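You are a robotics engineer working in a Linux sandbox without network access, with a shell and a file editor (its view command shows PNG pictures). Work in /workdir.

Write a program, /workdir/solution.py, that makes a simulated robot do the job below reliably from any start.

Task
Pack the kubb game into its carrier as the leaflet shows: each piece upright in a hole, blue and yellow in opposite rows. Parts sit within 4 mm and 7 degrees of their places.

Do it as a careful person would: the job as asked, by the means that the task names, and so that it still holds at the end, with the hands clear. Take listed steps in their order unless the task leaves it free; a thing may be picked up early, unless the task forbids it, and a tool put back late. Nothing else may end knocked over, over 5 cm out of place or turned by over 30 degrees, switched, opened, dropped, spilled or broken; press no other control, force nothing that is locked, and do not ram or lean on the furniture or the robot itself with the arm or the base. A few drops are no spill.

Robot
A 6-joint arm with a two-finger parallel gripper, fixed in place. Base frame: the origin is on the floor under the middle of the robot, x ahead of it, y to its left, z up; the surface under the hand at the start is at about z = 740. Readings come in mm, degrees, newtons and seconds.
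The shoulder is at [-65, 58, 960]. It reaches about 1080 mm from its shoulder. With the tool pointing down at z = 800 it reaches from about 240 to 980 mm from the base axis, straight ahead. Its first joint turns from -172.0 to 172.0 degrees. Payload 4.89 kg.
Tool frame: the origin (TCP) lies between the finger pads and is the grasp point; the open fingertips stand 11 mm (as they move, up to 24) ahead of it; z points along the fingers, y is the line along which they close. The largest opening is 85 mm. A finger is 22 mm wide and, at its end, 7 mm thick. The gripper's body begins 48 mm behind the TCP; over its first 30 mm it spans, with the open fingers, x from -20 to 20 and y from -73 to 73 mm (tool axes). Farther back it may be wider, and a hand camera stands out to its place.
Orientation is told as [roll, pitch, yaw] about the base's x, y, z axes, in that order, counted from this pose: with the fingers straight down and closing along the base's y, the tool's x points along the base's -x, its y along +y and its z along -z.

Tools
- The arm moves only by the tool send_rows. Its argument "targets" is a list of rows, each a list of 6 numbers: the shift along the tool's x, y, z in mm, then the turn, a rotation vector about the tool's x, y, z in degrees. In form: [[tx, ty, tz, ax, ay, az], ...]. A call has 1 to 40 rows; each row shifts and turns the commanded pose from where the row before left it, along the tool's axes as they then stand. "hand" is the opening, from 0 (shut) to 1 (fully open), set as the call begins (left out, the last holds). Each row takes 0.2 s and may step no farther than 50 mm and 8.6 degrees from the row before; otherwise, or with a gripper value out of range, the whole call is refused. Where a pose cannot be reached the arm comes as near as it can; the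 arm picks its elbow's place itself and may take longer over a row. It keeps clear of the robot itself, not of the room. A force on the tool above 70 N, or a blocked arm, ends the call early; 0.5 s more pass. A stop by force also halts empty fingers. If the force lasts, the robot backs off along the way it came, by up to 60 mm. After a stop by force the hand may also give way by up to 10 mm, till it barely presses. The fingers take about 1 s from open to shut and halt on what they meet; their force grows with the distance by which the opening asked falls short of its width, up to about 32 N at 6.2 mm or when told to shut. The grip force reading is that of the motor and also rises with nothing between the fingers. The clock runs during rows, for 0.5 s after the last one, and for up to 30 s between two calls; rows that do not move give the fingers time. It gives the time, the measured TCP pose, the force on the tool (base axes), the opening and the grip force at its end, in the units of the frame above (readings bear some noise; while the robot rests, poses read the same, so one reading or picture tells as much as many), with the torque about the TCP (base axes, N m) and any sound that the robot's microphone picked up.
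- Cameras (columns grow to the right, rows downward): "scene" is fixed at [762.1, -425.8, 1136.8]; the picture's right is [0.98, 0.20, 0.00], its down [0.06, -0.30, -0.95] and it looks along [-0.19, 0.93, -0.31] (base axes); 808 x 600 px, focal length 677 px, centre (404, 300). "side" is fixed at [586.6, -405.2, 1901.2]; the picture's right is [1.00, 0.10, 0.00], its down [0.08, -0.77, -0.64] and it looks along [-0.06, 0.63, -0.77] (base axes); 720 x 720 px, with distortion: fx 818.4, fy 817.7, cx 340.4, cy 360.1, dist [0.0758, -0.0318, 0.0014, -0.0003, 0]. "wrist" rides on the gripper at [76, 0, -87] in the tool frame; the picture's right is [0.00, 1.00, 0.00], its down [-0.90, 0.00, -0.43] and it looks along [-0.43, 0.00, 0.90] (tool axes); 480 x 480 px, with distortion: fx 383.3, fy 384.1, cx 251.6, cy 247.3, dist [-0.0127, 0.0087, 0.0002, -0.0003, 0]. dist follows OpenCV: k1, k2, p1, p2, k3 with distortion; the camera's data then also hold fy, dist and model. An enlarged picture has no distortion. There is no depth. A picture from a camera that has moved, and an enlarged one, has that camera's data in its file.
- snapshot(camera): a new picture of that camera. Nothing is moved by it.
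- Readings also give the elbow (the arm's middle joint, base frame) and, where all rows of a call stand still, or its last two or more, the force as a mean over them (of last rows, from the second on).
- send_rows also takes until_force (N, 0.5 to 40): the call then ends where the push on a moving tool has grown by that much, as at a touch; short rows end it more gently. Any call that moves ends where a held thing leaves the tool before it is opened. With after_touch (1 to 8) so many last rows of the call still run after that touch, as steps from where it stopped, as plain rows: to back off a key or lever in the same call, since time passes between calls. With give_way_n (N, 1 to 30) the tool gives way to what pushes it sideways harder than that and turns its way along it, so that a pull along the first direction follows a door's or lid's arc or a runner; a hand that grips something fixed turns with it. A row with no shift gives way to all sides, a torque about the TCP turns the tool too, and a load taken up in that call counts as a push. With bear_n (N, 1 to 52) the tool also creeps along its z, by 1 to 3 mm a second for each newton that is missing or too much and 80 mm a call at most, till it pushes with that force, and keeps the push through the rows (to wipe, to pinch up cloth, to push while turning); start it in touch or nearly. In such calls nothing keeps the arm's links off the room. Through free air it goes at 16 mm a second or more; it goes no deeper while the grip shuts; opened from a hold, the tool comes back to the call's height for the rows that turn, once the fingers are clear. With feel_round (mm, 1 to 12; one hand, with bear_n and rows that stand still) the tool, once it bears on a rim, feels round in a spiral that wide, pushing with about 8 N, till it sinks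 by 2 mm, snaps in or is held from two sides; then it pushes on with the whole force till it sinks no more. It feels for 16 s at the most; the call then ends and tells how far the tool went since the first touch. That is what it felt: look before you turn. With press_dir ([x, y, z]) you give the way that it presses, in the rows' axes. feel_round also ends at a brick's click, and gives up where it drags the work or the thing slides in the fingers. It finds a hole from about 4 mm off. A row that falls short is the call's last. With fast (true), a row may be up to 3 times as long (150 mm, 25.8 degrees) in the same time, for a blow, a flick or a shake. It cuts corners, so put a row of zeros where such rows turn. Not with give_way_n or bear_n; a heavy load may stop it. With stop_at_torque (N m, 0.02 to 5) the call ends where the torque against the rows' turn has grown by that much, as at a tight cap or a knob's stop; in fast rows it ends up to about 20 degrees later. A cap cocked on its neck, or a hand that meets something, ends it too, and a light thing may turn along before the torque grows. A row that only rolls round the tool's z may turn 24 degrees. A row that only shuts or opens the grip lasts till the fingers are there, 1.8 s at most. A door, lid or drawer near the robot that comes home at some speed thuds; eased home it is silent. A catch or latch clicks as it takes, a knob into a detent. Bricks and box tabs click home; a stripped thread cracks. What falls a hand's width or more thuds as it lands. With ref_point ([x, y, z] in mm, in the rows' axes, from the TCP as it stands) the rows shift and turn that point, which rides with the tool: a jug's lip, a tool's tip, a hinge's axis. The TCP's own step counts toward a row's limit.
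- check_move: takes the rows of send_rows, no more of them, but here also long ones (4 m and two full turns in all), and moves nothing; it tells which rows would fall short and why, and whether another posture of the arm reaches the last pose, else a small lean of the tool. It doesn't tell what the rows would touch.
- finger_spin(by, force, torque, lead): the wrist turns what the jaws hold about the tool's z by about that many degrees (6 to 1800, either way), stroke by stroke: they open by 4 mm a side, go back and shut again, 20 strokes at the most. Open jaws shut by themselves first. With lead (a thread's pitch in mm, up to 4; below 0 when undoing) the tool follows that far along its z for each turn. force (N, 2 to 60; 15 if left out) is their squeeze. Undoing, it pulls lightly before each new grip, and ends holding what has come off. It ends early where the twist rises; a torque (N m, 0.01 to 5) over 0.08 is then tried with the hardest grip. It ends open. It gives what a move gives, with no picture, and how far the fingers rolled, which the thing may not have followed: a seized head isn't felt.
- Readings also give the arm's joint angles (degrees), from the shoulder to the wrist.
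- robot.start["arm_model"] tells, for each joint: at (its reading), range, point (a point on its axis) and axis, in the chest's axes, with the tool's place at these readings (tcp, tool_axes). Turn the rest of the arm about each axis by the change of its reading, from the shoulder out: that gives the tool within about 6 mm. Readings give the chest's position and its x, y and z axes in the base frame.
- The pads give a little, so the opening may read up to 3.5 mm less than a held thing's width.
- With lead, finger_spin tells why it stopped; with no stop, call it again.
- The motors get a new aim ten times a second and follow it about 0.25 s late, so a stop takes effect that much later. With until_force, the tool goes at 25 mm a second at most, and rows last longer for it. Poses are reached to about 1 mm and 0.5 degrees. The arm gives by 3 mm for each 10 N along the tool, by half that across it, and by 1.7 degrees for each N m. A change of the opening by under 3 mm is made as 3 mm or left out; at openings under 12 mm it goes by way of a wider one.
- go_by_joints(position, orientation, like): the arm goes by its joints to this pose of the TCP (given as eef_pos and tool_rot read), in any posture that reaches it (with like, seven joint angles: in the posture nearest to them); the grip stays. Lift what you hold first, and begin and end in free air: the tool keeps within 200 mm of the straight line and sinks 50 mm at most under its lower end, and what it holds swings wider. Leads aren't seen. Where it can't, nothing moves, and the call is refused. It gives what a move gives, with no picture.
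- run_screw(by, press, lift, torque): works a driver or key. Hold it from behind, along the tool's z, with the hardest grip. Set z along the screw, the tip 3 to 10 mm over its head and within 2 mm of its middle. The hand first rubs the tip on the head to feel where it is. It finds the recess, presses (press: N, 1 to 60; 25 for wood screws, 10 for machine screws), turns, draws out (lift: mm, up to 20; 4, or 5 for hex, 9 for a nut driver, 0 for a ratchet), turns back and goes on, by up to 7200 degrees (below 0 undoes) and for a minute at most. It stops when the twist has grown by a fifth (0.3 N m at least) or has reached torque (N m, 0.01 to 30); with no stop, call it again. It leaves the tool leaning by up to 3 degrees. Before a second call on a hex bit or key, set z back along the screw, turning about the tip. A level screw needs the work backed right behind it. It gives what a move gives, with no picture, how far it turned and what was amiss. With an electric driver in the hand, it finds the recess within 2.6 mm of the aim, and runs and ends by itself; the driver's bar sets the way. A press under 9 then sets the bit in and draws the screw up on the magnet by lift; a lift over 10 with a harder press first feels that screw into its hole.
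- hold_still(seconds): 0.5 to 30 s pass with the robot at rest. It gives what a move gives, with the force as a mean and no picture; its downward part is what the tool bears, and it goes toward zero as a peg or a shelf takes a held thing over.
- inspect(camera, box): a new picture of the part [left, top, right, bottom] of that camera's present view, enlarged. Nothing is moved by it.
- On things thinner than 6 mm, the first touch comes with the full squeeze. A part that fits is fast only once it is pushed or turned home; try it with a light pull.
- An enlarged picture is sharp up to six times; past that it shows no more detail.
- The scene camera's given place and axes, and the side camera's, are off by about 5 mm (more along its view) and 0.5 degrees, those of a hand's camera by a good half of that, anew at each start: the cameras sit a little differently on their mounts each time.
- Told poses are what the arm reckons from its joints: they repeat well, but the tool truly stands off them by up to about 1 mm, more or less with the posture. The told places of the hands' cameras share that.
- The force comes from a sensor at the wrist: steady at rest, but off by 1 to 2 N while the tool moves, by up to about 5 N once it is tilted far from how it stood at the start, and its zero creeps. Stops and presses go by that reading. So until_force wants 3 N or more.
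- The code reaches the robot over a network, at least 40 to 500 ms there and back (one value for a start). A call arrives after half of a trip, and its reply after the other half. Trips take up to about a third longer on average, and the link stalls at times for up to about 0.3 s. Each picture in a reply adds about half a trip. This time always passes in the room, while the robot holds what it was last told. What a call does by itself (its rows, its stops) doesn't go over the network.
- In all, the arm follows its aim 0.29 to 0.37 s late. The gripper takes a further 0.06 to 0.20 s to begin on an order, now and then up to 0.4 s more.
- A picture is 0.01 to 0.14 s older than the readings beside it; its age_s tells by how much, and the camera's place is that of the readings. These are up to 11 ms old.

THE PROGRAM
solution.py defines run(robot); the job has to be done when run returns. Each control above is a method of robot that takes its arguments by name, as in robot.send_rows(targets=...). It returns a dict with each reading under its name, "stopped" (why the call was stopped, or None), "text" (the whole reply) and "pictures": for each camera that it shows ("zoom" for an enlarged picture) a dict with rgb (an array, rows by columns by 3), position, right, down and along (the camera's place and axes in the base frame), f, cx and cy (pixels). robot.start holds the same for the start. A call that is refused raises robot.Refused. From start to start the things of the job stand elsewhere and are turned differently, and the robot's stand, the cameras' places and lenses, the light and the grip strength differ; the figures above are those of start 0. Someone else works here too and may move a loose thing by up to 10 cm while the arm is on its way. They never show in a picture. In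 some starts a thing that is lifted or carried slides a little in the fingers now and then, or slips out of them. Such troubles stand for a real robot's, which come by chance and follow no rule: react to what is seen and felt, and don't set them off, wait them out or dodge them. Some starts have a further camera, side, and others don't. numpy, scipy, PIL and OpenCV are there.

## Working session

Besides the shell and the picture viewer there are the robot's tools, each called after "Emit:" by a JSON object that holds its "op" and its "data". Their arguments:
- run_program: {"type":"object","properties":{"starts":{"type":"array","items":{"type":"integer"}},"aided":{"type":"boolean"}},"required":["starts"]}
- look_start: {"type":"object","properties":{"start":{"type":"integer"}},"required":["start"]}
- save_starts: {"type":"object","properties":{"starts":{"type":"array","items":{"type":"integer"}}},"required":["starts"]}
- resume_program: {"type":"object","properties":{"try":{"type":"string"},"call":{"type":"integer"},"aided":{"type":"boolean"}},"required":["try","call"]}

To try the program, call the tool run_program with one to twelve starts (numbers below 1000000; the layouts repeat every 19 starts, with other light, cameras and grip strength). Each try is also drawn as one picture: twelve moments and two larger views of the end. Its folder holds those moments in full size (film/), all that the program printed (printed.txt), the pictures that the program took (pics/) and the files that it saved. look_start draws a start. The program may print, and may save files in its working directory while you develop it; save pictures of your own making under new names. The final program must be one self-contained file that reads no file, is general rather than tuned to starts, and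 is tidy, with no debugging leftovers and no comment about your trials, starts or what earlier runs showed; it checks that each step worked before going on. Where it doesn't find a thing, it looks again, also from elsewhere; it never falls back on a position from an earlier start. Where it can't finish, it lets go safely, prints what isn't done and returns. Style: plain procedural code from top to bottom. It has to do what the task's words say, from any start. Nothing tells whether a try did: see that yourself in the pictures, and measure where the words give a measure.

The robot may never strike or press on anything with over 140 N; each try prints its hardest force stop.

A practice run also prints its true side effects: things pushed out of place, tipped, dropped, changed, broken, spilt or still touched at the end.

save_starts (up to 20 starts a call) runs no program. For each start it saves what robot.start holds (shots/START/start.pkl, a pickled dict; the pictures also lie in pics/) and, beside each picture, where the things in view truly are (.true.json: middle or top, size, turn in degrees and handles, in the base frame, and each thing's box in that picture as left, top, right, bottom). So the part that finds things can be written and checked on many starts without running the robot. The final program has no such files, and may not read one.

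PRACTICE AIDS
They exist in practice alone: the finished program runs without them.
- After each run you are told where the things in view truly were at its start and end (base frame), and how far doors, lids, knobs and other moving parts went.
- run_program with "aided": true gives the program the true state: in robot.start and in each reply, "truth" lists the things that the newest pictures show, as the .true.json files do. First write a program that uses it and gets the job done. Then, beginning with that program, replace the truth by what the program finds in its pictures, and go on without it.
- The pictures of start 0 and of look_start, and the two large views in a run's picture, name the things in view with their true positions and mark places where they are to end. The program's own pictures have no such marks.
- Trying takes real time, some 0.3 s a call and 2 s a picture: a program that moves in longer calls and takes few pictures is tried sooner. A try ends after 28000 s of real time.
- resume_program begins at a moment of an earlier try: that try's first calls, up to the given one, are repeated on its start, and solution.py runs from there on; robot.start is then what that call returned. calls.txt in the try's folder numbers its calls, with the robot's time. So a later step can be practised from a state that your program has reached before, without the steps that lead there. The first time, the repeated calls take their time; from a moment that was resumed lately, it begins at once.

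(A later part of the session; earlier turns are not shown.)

```bash
cd /workdir; df -h . | tail -1; mkdir -p dev; cat > dev/base.py <<'E'
import numpy as np, pickle, cv2
from scipy.spatial.transform import Rotation as Rot
R0=np.diag([-1.,1,-1]); UP=np.array([0,0,1.])
def unit(v): return v/np.linalg.norm(v)
def pose(r):
    return np.array(r['eef_pos']), Rot.from_euler('xyz',r['tool_rot'],degrees=True).as_matrix()@R0
def rz(a): return Rot.from_euler('z',a,degrees=True).as_matrix()
def tool(yaw,pitch): return Rot.from_euler('xyz',[0,pitch,yaw],degrees=True).as_matrix()@R0
def rows(p,R,p2,R2):
    rv=Rot.from_matrix(R.T@R2).as_rotvec(degrees=True)
    n=int(max(np.linalg.norm(p2-p)/45,np.linalg.norm(rv)/8))+1
    out=[]
    for i in range(n):
        Ri=R@Rot.from_rotvec(rv*i/n,degrees=True).as_matrix()
        out.append(list(Ri.T@(p2-p)/n)+list(rv/n))
    return out+[[0]*6]*2
def proj(c,P):
    q=(np.asarray(P,float)-c['position'])@np.array([c['right'],c['down'],c['along']]).T
    return q[...,:2]/q[...,2:]*c['f']+[c['cx'],c['cy']]
def back(c,uv,z):
    uv=np.asarray(uv,float)
    d=np.concatenate([(uv-[c['cx'],c['cy']])/c['f'],np.ones(uv.shape[:-1]+(1,))],-1)@np.array([c['right'],c['down'],c['along']])
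    return c['position']+d*((z-c['position'][2])/d[...,2:])
S={}
LOG=[]
def go(robot,p2,R2,**k):
    p,R=pose(S['r'])
    S['r']=robot.send_rows(targets=rows(p,R,np.array(p2,float),R2),**k)
    p,R=pose(S['r'])
    print('go',np.round(p-p2,1),np.round(Rot.from_matrix(R.T@R2).as_rotvec(degrees=True),2),S['r']['joint angles'],S['r']['stopped'],S['r']['contact_force'],S['r']['opening'])
def shot(robot,cam,box=None,tag=''):
    r=robot.snapshot(camera=cam) if box is None else robot.inspect(camera=cam,box=[int(b) for b in box])
    v=dict(list(r['pictures'].values())[0]); v['cam']=cam; v['tag']=tag; v['tool']=pose(S['r']); v['opening']=S['r']['opening']; v['box']=box
    LOG.append(v); return v
def zoom(robot,cam,P,rad,tag=''):
    c=robot.start['pictures'][cam]; u=proj(c,P); h=rad*c['f']/np.linalg.norm(P-c['position'])
    H,W=c['rgb'].shape[:2]
    return shot(robot,cam,np.clip([u[0]-h*W/H,u[1]-h,u[0]+h*W/H,u[1]+h],0,[W,H,W,H]),tag)
def lookat(robot,P,yaw,pitch,dist):
    R=tool(yaw,pitch)
    go(robot,np.array(P)-R@np.array([-.43,0,.903])*dist-R@np.array([76,0,-87.]),R)
E
cat dev/base.py > solution.py; cat >> solution.py <<'E'
def run(robot):
    S['r']=robot.start
    C=np.array([563,559,780.])
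    zoom(robot,'scene',C,140,'carrier'); zoom(robot,'side',C,190,'carrier')
    K=np.array([752,415,820.])
    zoom(robot,'scene',K,110,'king'); zoom(robot,'side',K,130,'king')
    for yaw,pitch,dist in [(45,0,380),(45,20,330),(130,10,330),(190,30,330),(100,-10,260),(-40,10,330),(-100,30,330),(0,10,230)]:
        lookat(robot,C,yaw,pitch,dist); shot(robot,'wrist',tag='cal'); shot(robot,'wrist',[120,120,360,360],tag='calz')
    go(robot,[600,350,1020],tool(45,0))
    lookat(robot,K+[0,0,60],45,10,230); shot(robot,'wrist',[120,120,360,360],tag='king')
    lookat(robot,[750,190,760],45,15,240); shot(robot,'wrist',[60,60,420,420],tag='baton')
    G=np.array([780,170,830.])
    for yaw,h in [(0,.6),(90,1),(90,.6),(90,.35)]:
        go(robot,G,tool(yaw,0),hand=h); robot.hold_still(seconds=1); S['r']=robot.hold_still(seconds=.5)
        zoom(robot,'scene',G+[0,0,70],110,'grip')
    zoom(robot,'scene',G+[0,0,150],220,'grip')
    pickle.dump(LOG,open('log.pkl','wb'))
E
```

```text
/dev/vda        252G  1.5G   80G   2% /
```

Emit:
{"op": "run_program", "data": {"starts": [0], "aided": true}}

```text
start 0: the program ran to its end; ended at 57 s after 50 calls; force stops 0; side effects: none; picture: runs/003_start0/film.png
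truly, at the start (base frame, mm): kubb carrier middle [563.0, 559.0, 760.0], turned -125.0 degrees; kubb block middle [282.0, 638.0, 766.0], turned 11.0 degrees; kubb block middle [294.0, 816.0, 790.0], turned -57.0 degrees; kubb block middle [425.0, 766.0, 790.0], turned -54.0 degrees; kubb block middle [199.0, 730.0, 790.0], turned -51.0 degrees; kubb block middle [329.0, 680.0, 790.0], turned -48.0 degrees; kubb block middle [348.0, 837.0, 790.0], turned 50.0 degrees; kubb block middle [472.0, 809.0, 766.0], turned 11.0 degrees; kubb block middle [246.0, 773.0, 766.0], turned 11.0 degrees; kubb block middle [377.0, 723.0, 766.0], turned 11.0 degrees; kubb block middle [357.0, 911.0, 790.0], turned 118.0 degrees; throwing baton middle [732.0, 174.0, 760.0], turned -134.0 degrees; throwing baton middle [768.0, 211.0, 760.0], turned -134.0 degrees; throwing baton middle [804.0, 249.0, 760.0], turned -134.0 degrees; throwing baton middle [840.0, 286.0, 760.0], turned -134.0 degrees; throwing baton middle [876.0, 323.0, 760.0], turned -134.0 degrees
truly, at the end (base frame, mm): kubb carrier middle [563.0, 559.0, 760.0], turned -125.0 degrees; kubb block middle [282.0, 638.0, 766.0], turned 11.0 degrees; kubb block middle [294.0, 816.0, 790.0], turned -57.0 degrees; kubb block middle [425.0, 766.0, 790.0], turned -54.0 degrees; kubb block middle [199.0, 730.0, 790.0], turned -51.0 degrees; kubb block middle [329.0, 680.0, 790.0], turned -48.0 degrees; kubb block middle [348.0, 837.0, 790.0], turned 50.0 degrees; kubb block middle [472.0, 809.0, 766.0], turned 11.0 degrees; kubb block middle [246.0, 773.0, 766.0], turned 11.0 degrees; kubb block middle [377.0, 723.0, 766.0], turned 11.0 degrees; kubb block middle [357.0, 911.0, 790.0], turned 118.0 degrees; throwing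 baton middle [732.0, 174.0, 760.0], turned -134.0 degrees; throwing baton middle [768.0, 211.0, 760.0], turned -134.0 degrees; throwing baton middle [804.0, 249.0, 760.0], turned -134.0 degrees; throwing baton middle [840.0, 286.0, 760.0], turned -134.0 degrees; throwing baton middle [876.0, 323.0, 760.0], turned -134.0 degrees
go [ 0.2 -0.1  0.8] [0.  0.2 0.1] [36.8, 22.9, 0.0, 77.8, 100.9, 90.0, -8.3] None [-0.3, 0.7, 0.0] 85.3
go [ 0.2 -0.3 -0.7] [ 0.07 -0.3   0.09] [38.5, 56.7, 0.0, 23.2, 59.8, 92.2, -6.2] None [0.6, -1.4, 0.7] 85.3
go [-0.5  0.5  0.6] [-0.1 -0.1  0. ] [38.9, 36.9, 0.0, 62.3, 99.4, 100.1, -91.1] None [-0.5, 0.3, -0.8] 85.3
go [-0.  -0.4 -0.1] [ 0.  -0.2 -0. ] [45.3, 24.4, 0.0, 93.7, 143.6, 106.9, -148.6] None [-0.5, 2.1, -0.3] 85.3
go [-0.2 -0.  -0.1] [0. 0. 0.] [30.2, 32.2, 0.0, 83.3, 118.9, 80.6, -69.5] None [-0.4, 1.0, 0.0] 85.3
go [ 0.9  0.3 -0.3] [-0.18 -0.2  -0.1 ] [36.6, 36.8, 0.0, 61.8, 96.0, 80.1, 76.5] None [0.3, 0.4, 0.0] 85.3
go [-0.6 -0.   0.3] [ 0.2 -0.3 -0. ] [27.0, 21.7, 0.0, 96.2, 137.5, 66.3, 131.2] None [-0.3, 2.3, 0.6] 85.3
go [ 0.1 -0.1 -0.7] [-0.15 -0.1  -0.3 ] [35.9, 43.8, 0.0, 62.8, 98.3, 84.3, 35.8] None [0.7, -0.2, 0.2] 85.3
go [ 0.3 -0.5 -0.2] [0.  0.1 0.3] [20.9, 20.5, 0.0, 83.7, 104.4, 90.0, -24.4] None [0.0, 0.4, -0.4] 85.3
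go [ 0.1 -0.4 -0.2] [-0.02  0.2   0.1 ] [22.5, 54.8, 0.0, 27.7, 73.4, 93.8, -22.3] None [0.3, -0.3, -0.3] 85.3
go [-0.7  0.   1.3] [ 0.03 -0.2  -0.1 ] [8.1, 43.8, 0.0, 63.7, 95.3, 99.1, -35.9] None [0.3, -0.5, 0.0] 85.3
go [-0.5 -0.3  0.4] [-0.1  0.1 -0.1] [2.9, 42.9, 0.0, 77.7, 120.6, 90.1, 2.9] None [0.0, 0.5, 0.1] 51.2
go [ 0.3  0.  -0.1] [-0.1  0.1 -0. ] [2.8, 43.0, 0.0, 77.5, 120.6, 90.0, -87.2] None [0.3, 0.2, -0.2] 85.3
go [ 0.3  0.  -0.1] [-0.1  0.1 -0. ] [2.8, 43.0, 0.0, 77.5, 120.6, 90.0, -87.1] None [0.4, 0.3, 0.1] 51.2
go [-0.9 -0.2 -0.2] [ 0.4 -0.1 -0. ] [2.8, 43.1, 0.0, 77.2, 119.9, 90.0, -87.1] None [0.1, 0.9, -0.1] 30.4
```

```bash
cd /workdir; python3 -c "
import pickle,cv2,numpy as np,glob
L=pickle.load(open(sorted(glob.glob('runs/*'))[-1]+'/log.pkl','rb'))
ims=[(255*(v['rgb'][...,::-1]/255.)**.5).astype('uint8') for v in L if v['tag']=='grip']+[L[2]['rgb'][...,::-1]]
cv2.imwrite('pics/a.jpg',np.vstack([np.hstack([i[:,100:700] for i in ims[:3]]),np.hstack([i[:,100:700] for i in ims[3:]])]))"
```

```text
(no output)
```

View /workdir/pics/a.jpg

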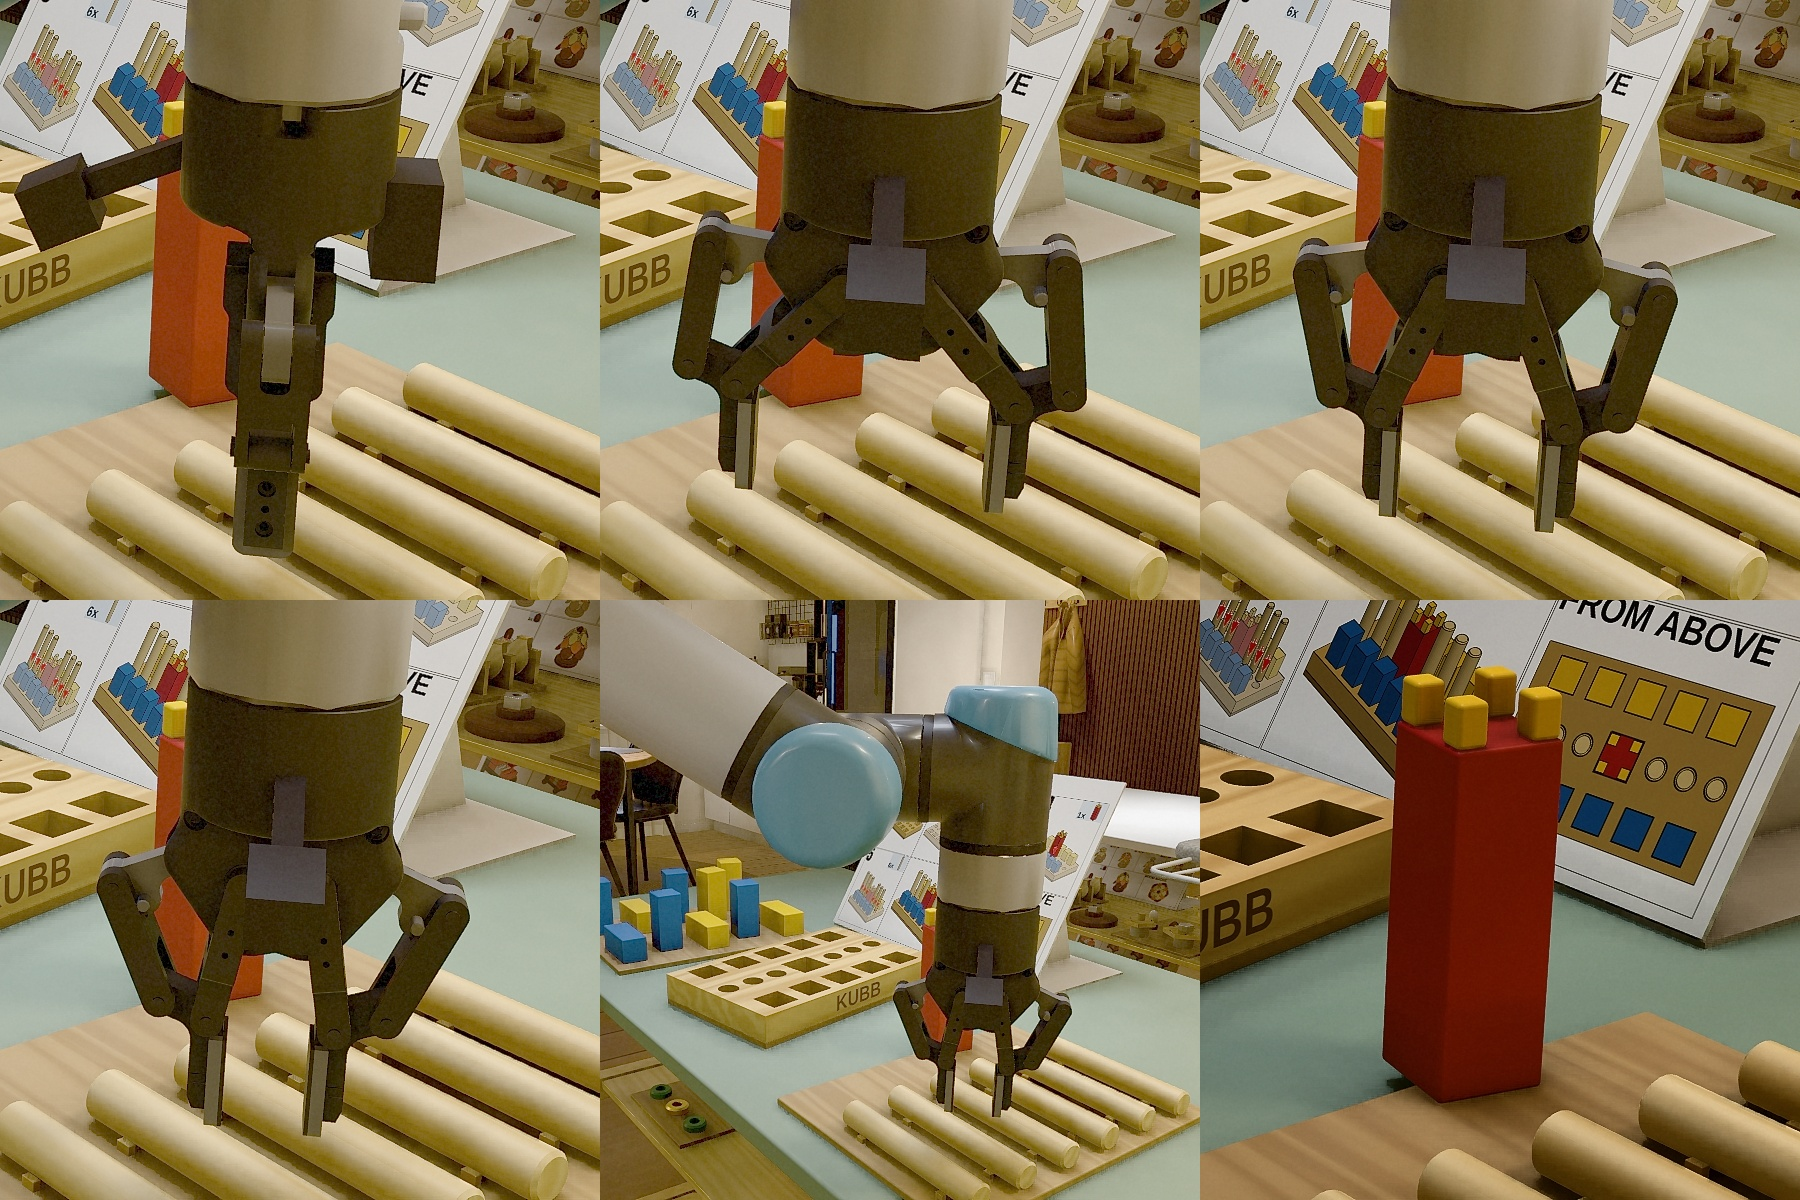

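```bash
cd /workdir; cat > dev/m1.py <<'E'
from base import *
L=pickle.load(open('../runs/003_start0/log.pkl','rb'))
G=[v for v in L if v['tag']=='grip']
def rect(v,o,a,b,ra,rb,s,gam=.5,step=10):
    A,B=np.meshgrid(np.arange(ra[0],ra[1],1/s),np.arange(rb[0],rb[1],1/s))
    uv=proj(v,o+A[...,None]*a+B[...,None]*b).astype('float32')
    im=cv2.remap((255*(v['rgb'][...,::-1]/255.)**gam).astype('uint8'),uv[...,0],uv[...,1],cv2.INTER_LINEAR)
    g=im.copy()
    for x in range(ra[0],ra[1],step):
        cv2.line(g,(int((x-ra[0])*s),0),(int((x-ra[0])*s),9999),(255,255,0) if x%50 else (0,0,255),1)
        if x%50==0: cv2.putText(im,str(x),(int((x-ra[0])*s),12),0,.5,(0,0,255),2)
    for x in range(rb[0],rb[1],step):
        cv2.line(g,(0,int((x-rb[0])*s)),(9999,int((x-rb[0])*s)),(255,255,0) if x%50 else (0,0,255),1)
        if x%50==0: cv2.putText(im,str(x),(0,int((x-rb[0])*s)),0,.5,(0,0,255),2)
    return cv2.addWeighted(im,.7,g,.3,0)
if __name__=='__main__':
    ims=[]
    for i,ax in [(0,0),(1,1),(2,1),(3,1)]:
        p,R=G[i]['tool']
        ims.append(rect(G[i],p,R[:,ax],R[:,2],(-100,110),(-150,40),3.6))
    cv2.imwrite('../pics/a.jpg',np.vstack([np.hstack(ims[:2]),np.hstack(ims[2:])]))
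    ims=[]
    Rc=rz(-125)
    for v in [L[1]]+[v for v in L if v['tag']=='cal'][:3]:
        ims.append(rect(v,np.array([563,559,780.]),Rc[:,0],Rc[:,1],(-160,160),(-100,100),2.8,1))
    cv2.imwrite('../pics/b.jpg',np.vstack([np.hstack(ims[:2]),np.hstack(ims[2:])]))
E
cd dev; python3 m1.py
```

```text
(no output)
```

View /workdir/pics/a.jpg

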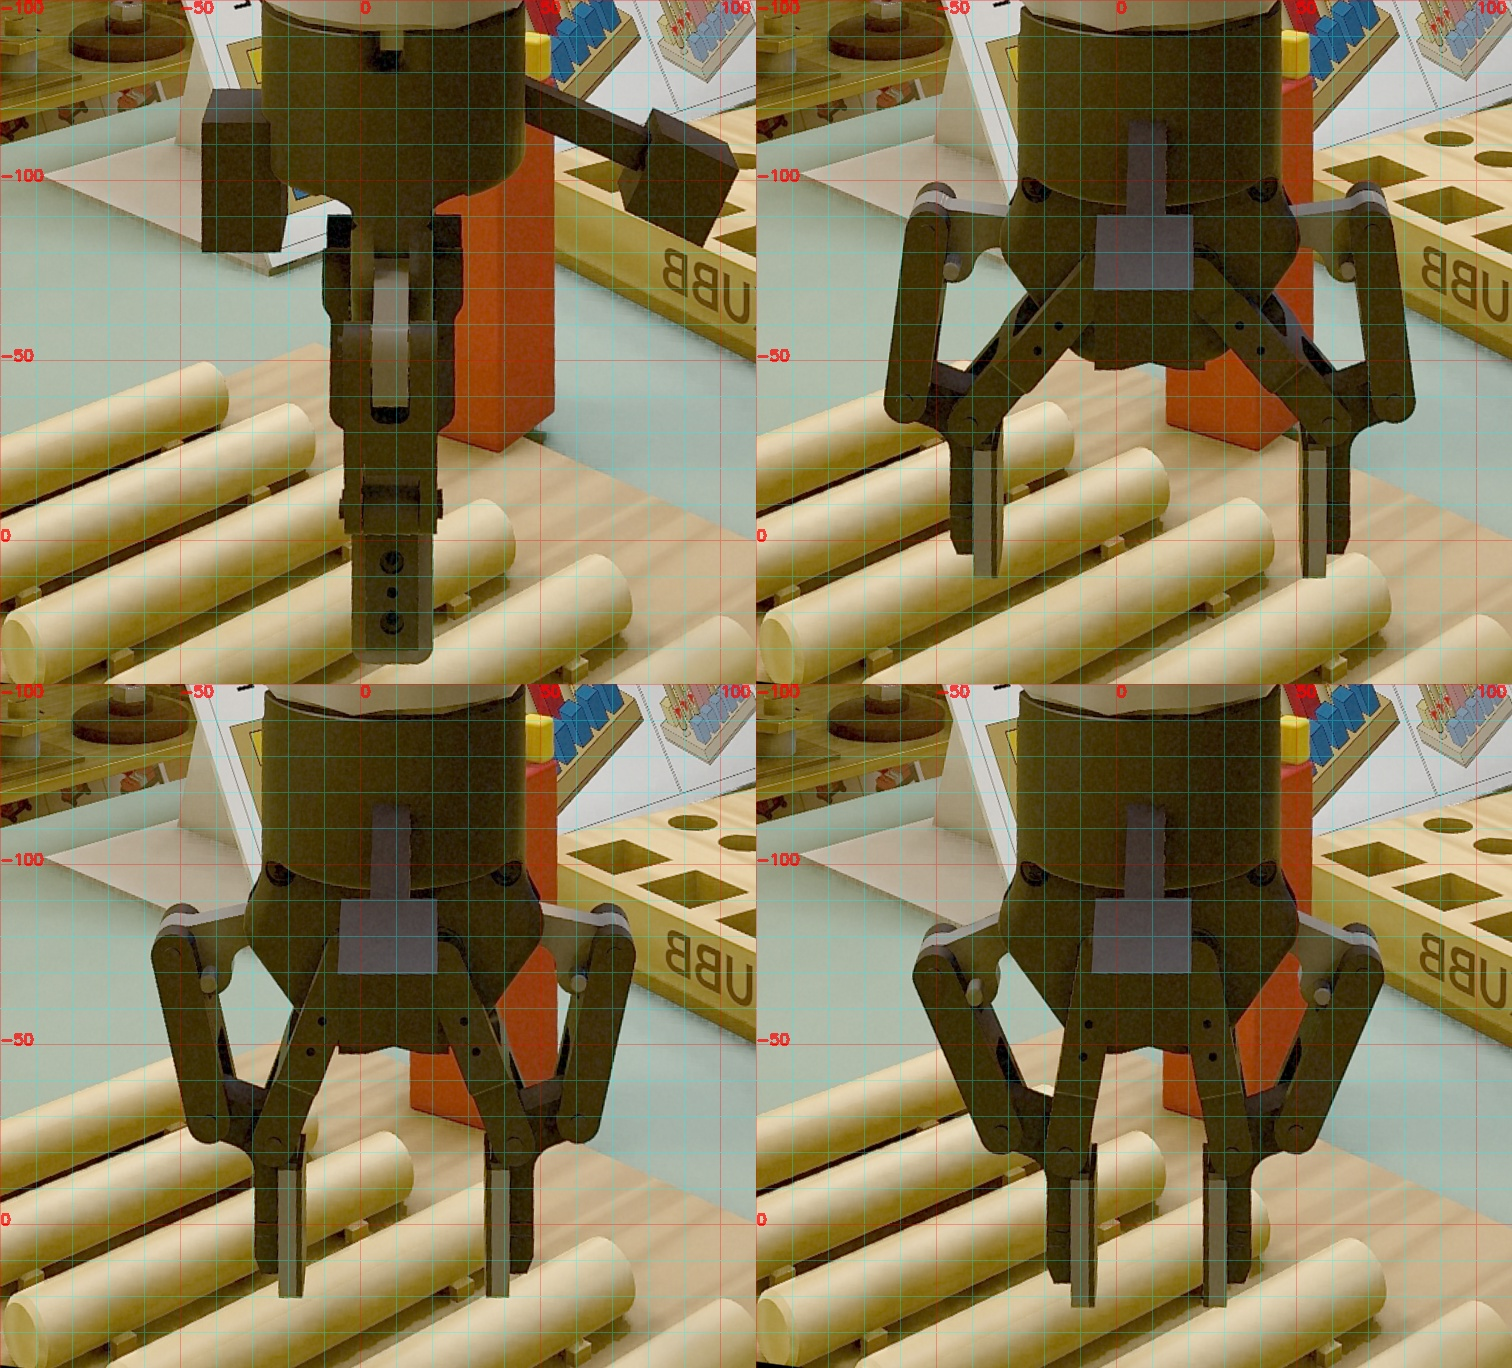

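View /workdir/pics/b.jpg

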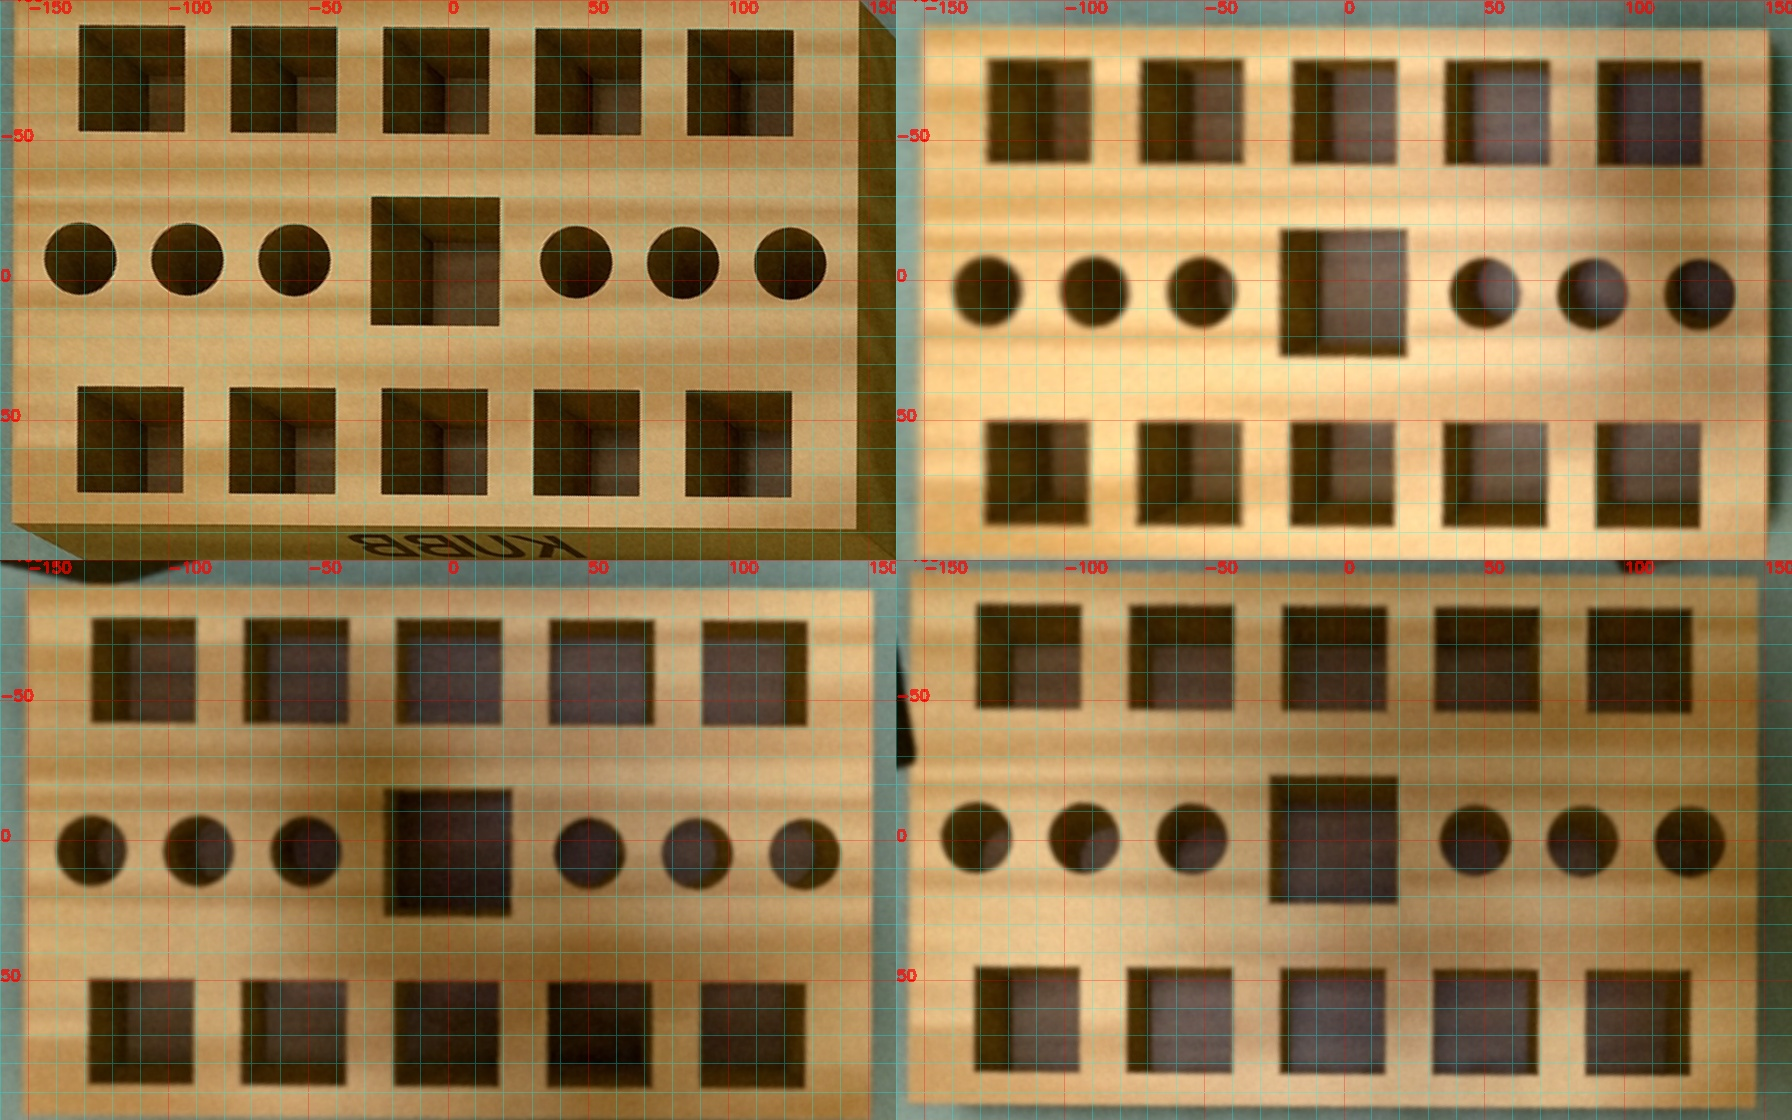

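View /workdir/pics/m_wrist.jpg

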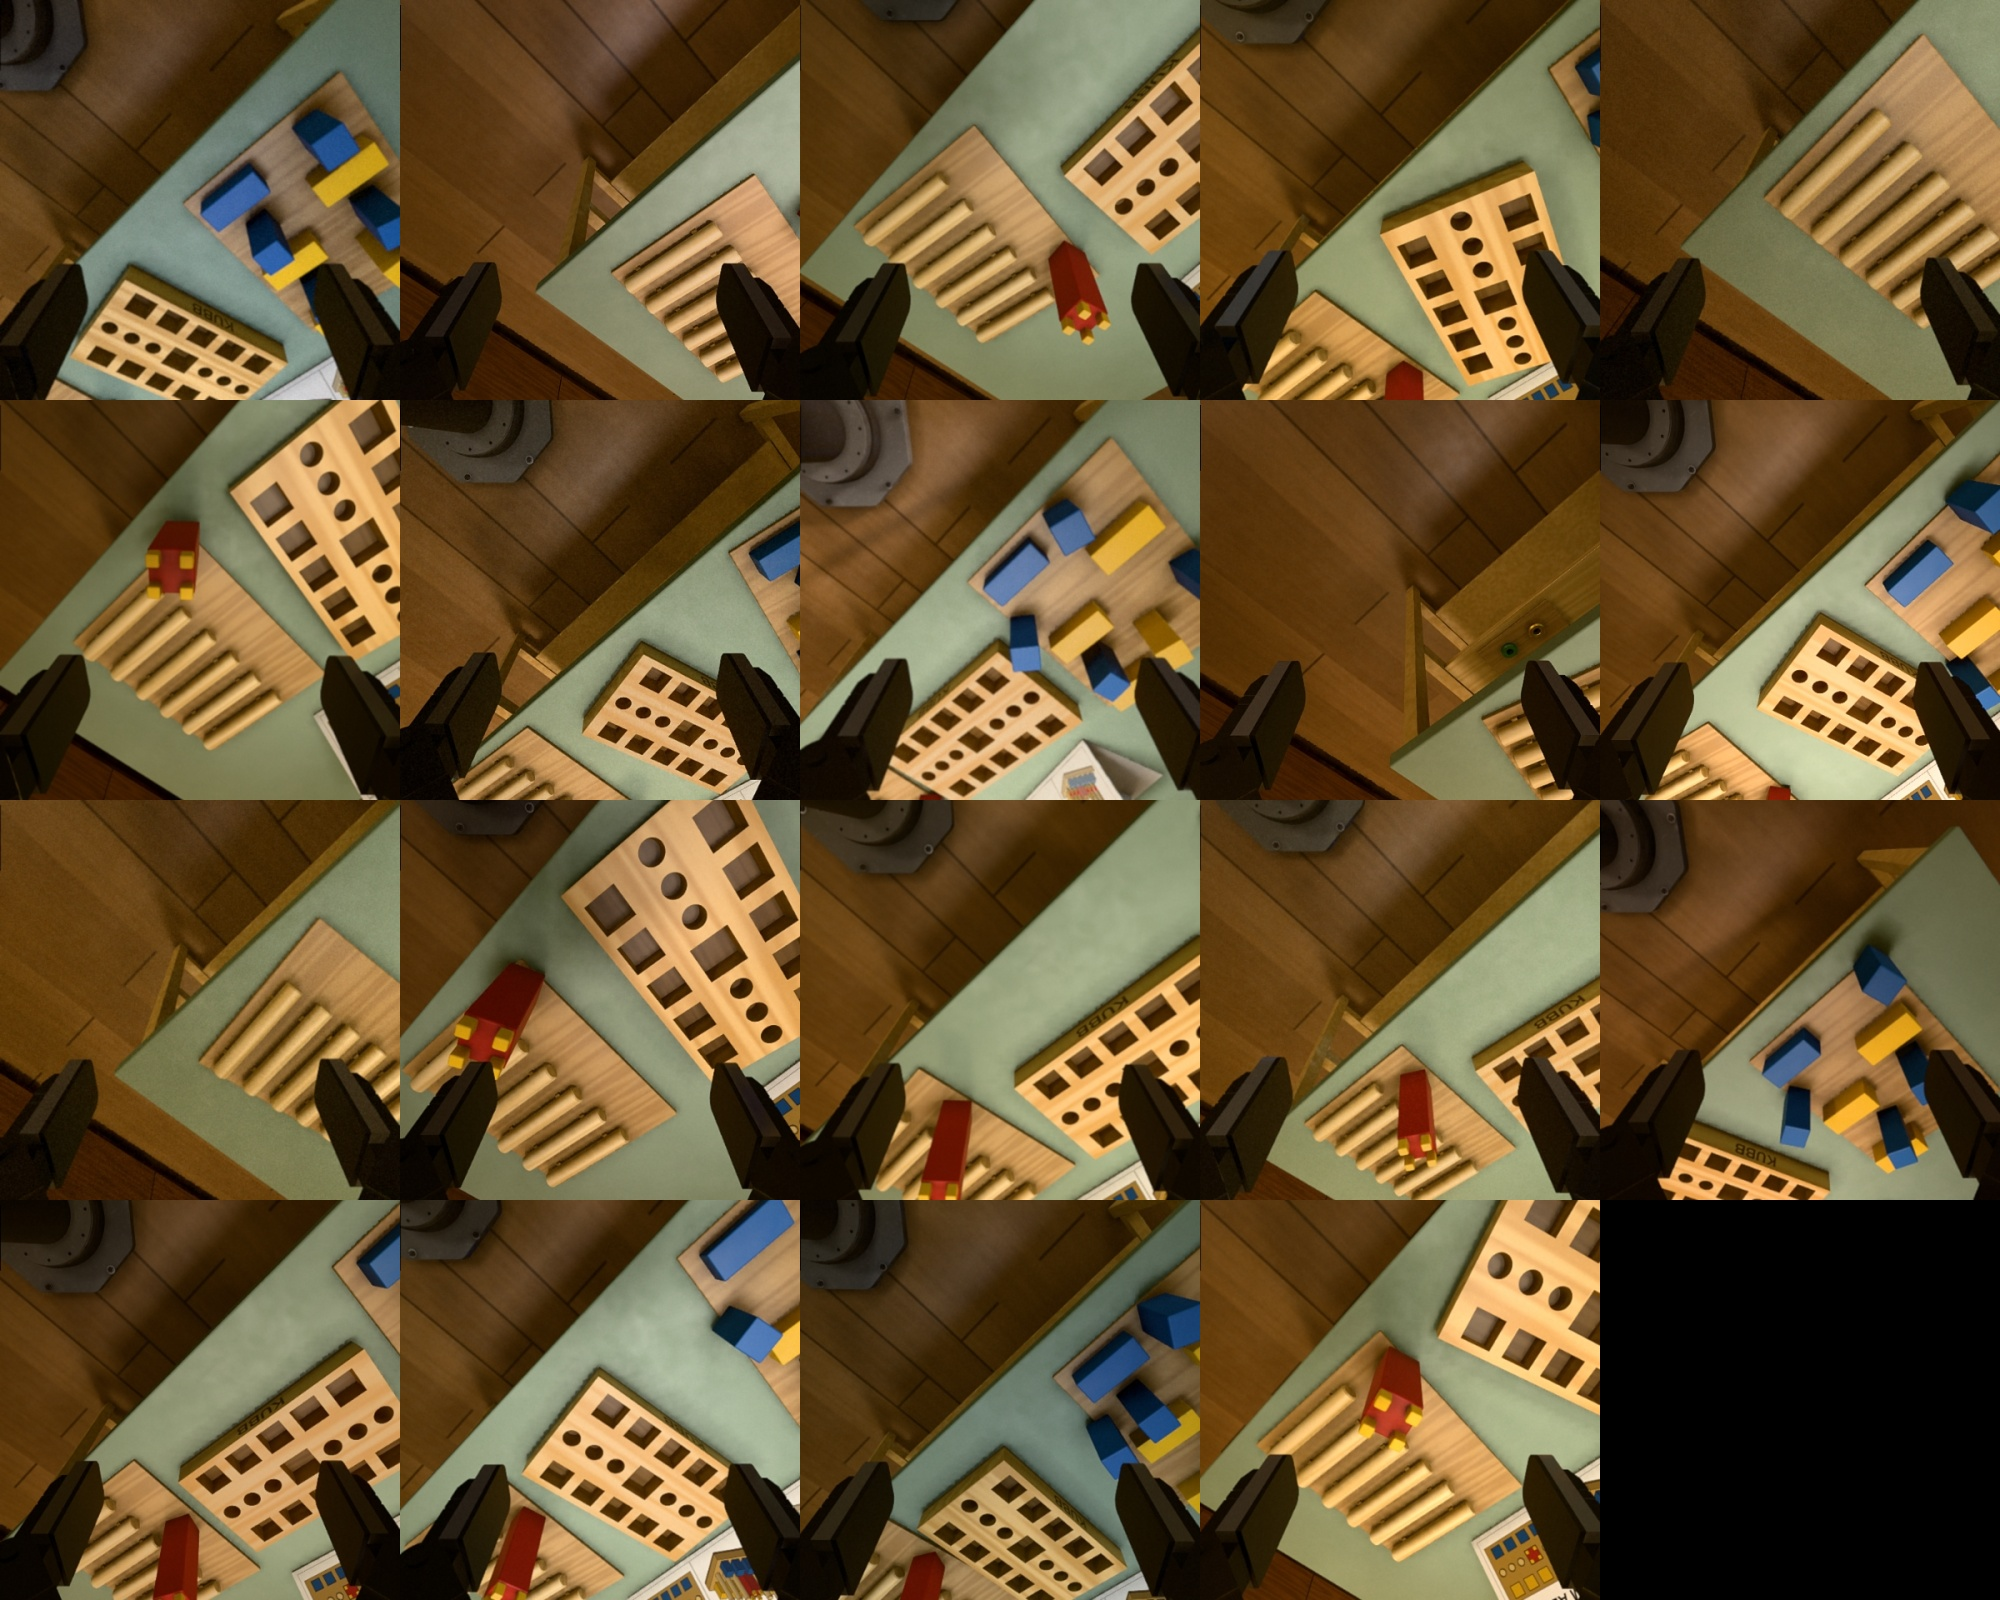

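```bash
cd /workdir/dev; cat > m2.py <<'E'
from base import *
L=pickle.load(open('../runs/003_start0/log.pkl','rb'))
M=pickle.load(open('../runs/002_start0/log.pkl','rb'))
vs=[M[6]['pictures']['zoom'],M[10]['pictures']['zoom'],M[18]['pictures']['zoom']]+[v for v in L if v['tag'] in('baton',)]
cols=[]
for v in vs:
    im=cv2.GaussianBlur(v['rgb'].astype('float32'),(0,0),1)
    h=cv2.cvtColor(im/255,cv2.COLOR_RGB2HSV)
    cm=lambda a:cv2.applyColorMap((np.clip(a,0,1)*255).astype('uint8'),cv2.COLORMAP_TURBO)
    cols.append(np.vstack([v['rgb'][...,::-1],cm((h[...,0]-15)/40),cm(h[...,1])]))
cv2.imwrite('../pics/a.jpg',np.hstack(cols))
# leaflet corners
z=M[0]['pictures']['zoom']
a,b=back(z,[39,385],740),back(z,[448,697],740); print(a,b,np.linalg.norm(a-b))
e=unit(b-a)
for uv,o in (([210,19],a),([686,316],b)):
    best=min((abs((back(z,uv,h)-o)@e),h) for h in range(800,1100))
    q=back(z,uv,best[1]); print(q,np.linalg.norm(q-o),np.linalg.norm((q-o)[:2]))
print([ (h,np.linalg.norm(back(z,[210,19],h)-back(z,[686,316],h)).round()) for h in range(940,1040,20)])
print(back(z,[625,574],740)-b)
E
python3 m2.py
```

```text
[540.51305106 892.58828206 740.        ] [843.63053272 601.28498942 740.        ] 420.4019695312185
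[ 646.97461164 1003.10270903 1001.        ] 302.7680670909532 153.4519548588152
[953.36594225 715.50155433 992.        ] 297.6428796466569 158.38965813573276
[(940, np.float64(454.0)), (960, np.float64(445.0)), (980, np.float64(435.0)), (1000, np.float64(426.0)), (1020, np.float64(416.0))]
[133.53422301 130.21166716   0.        ]
```

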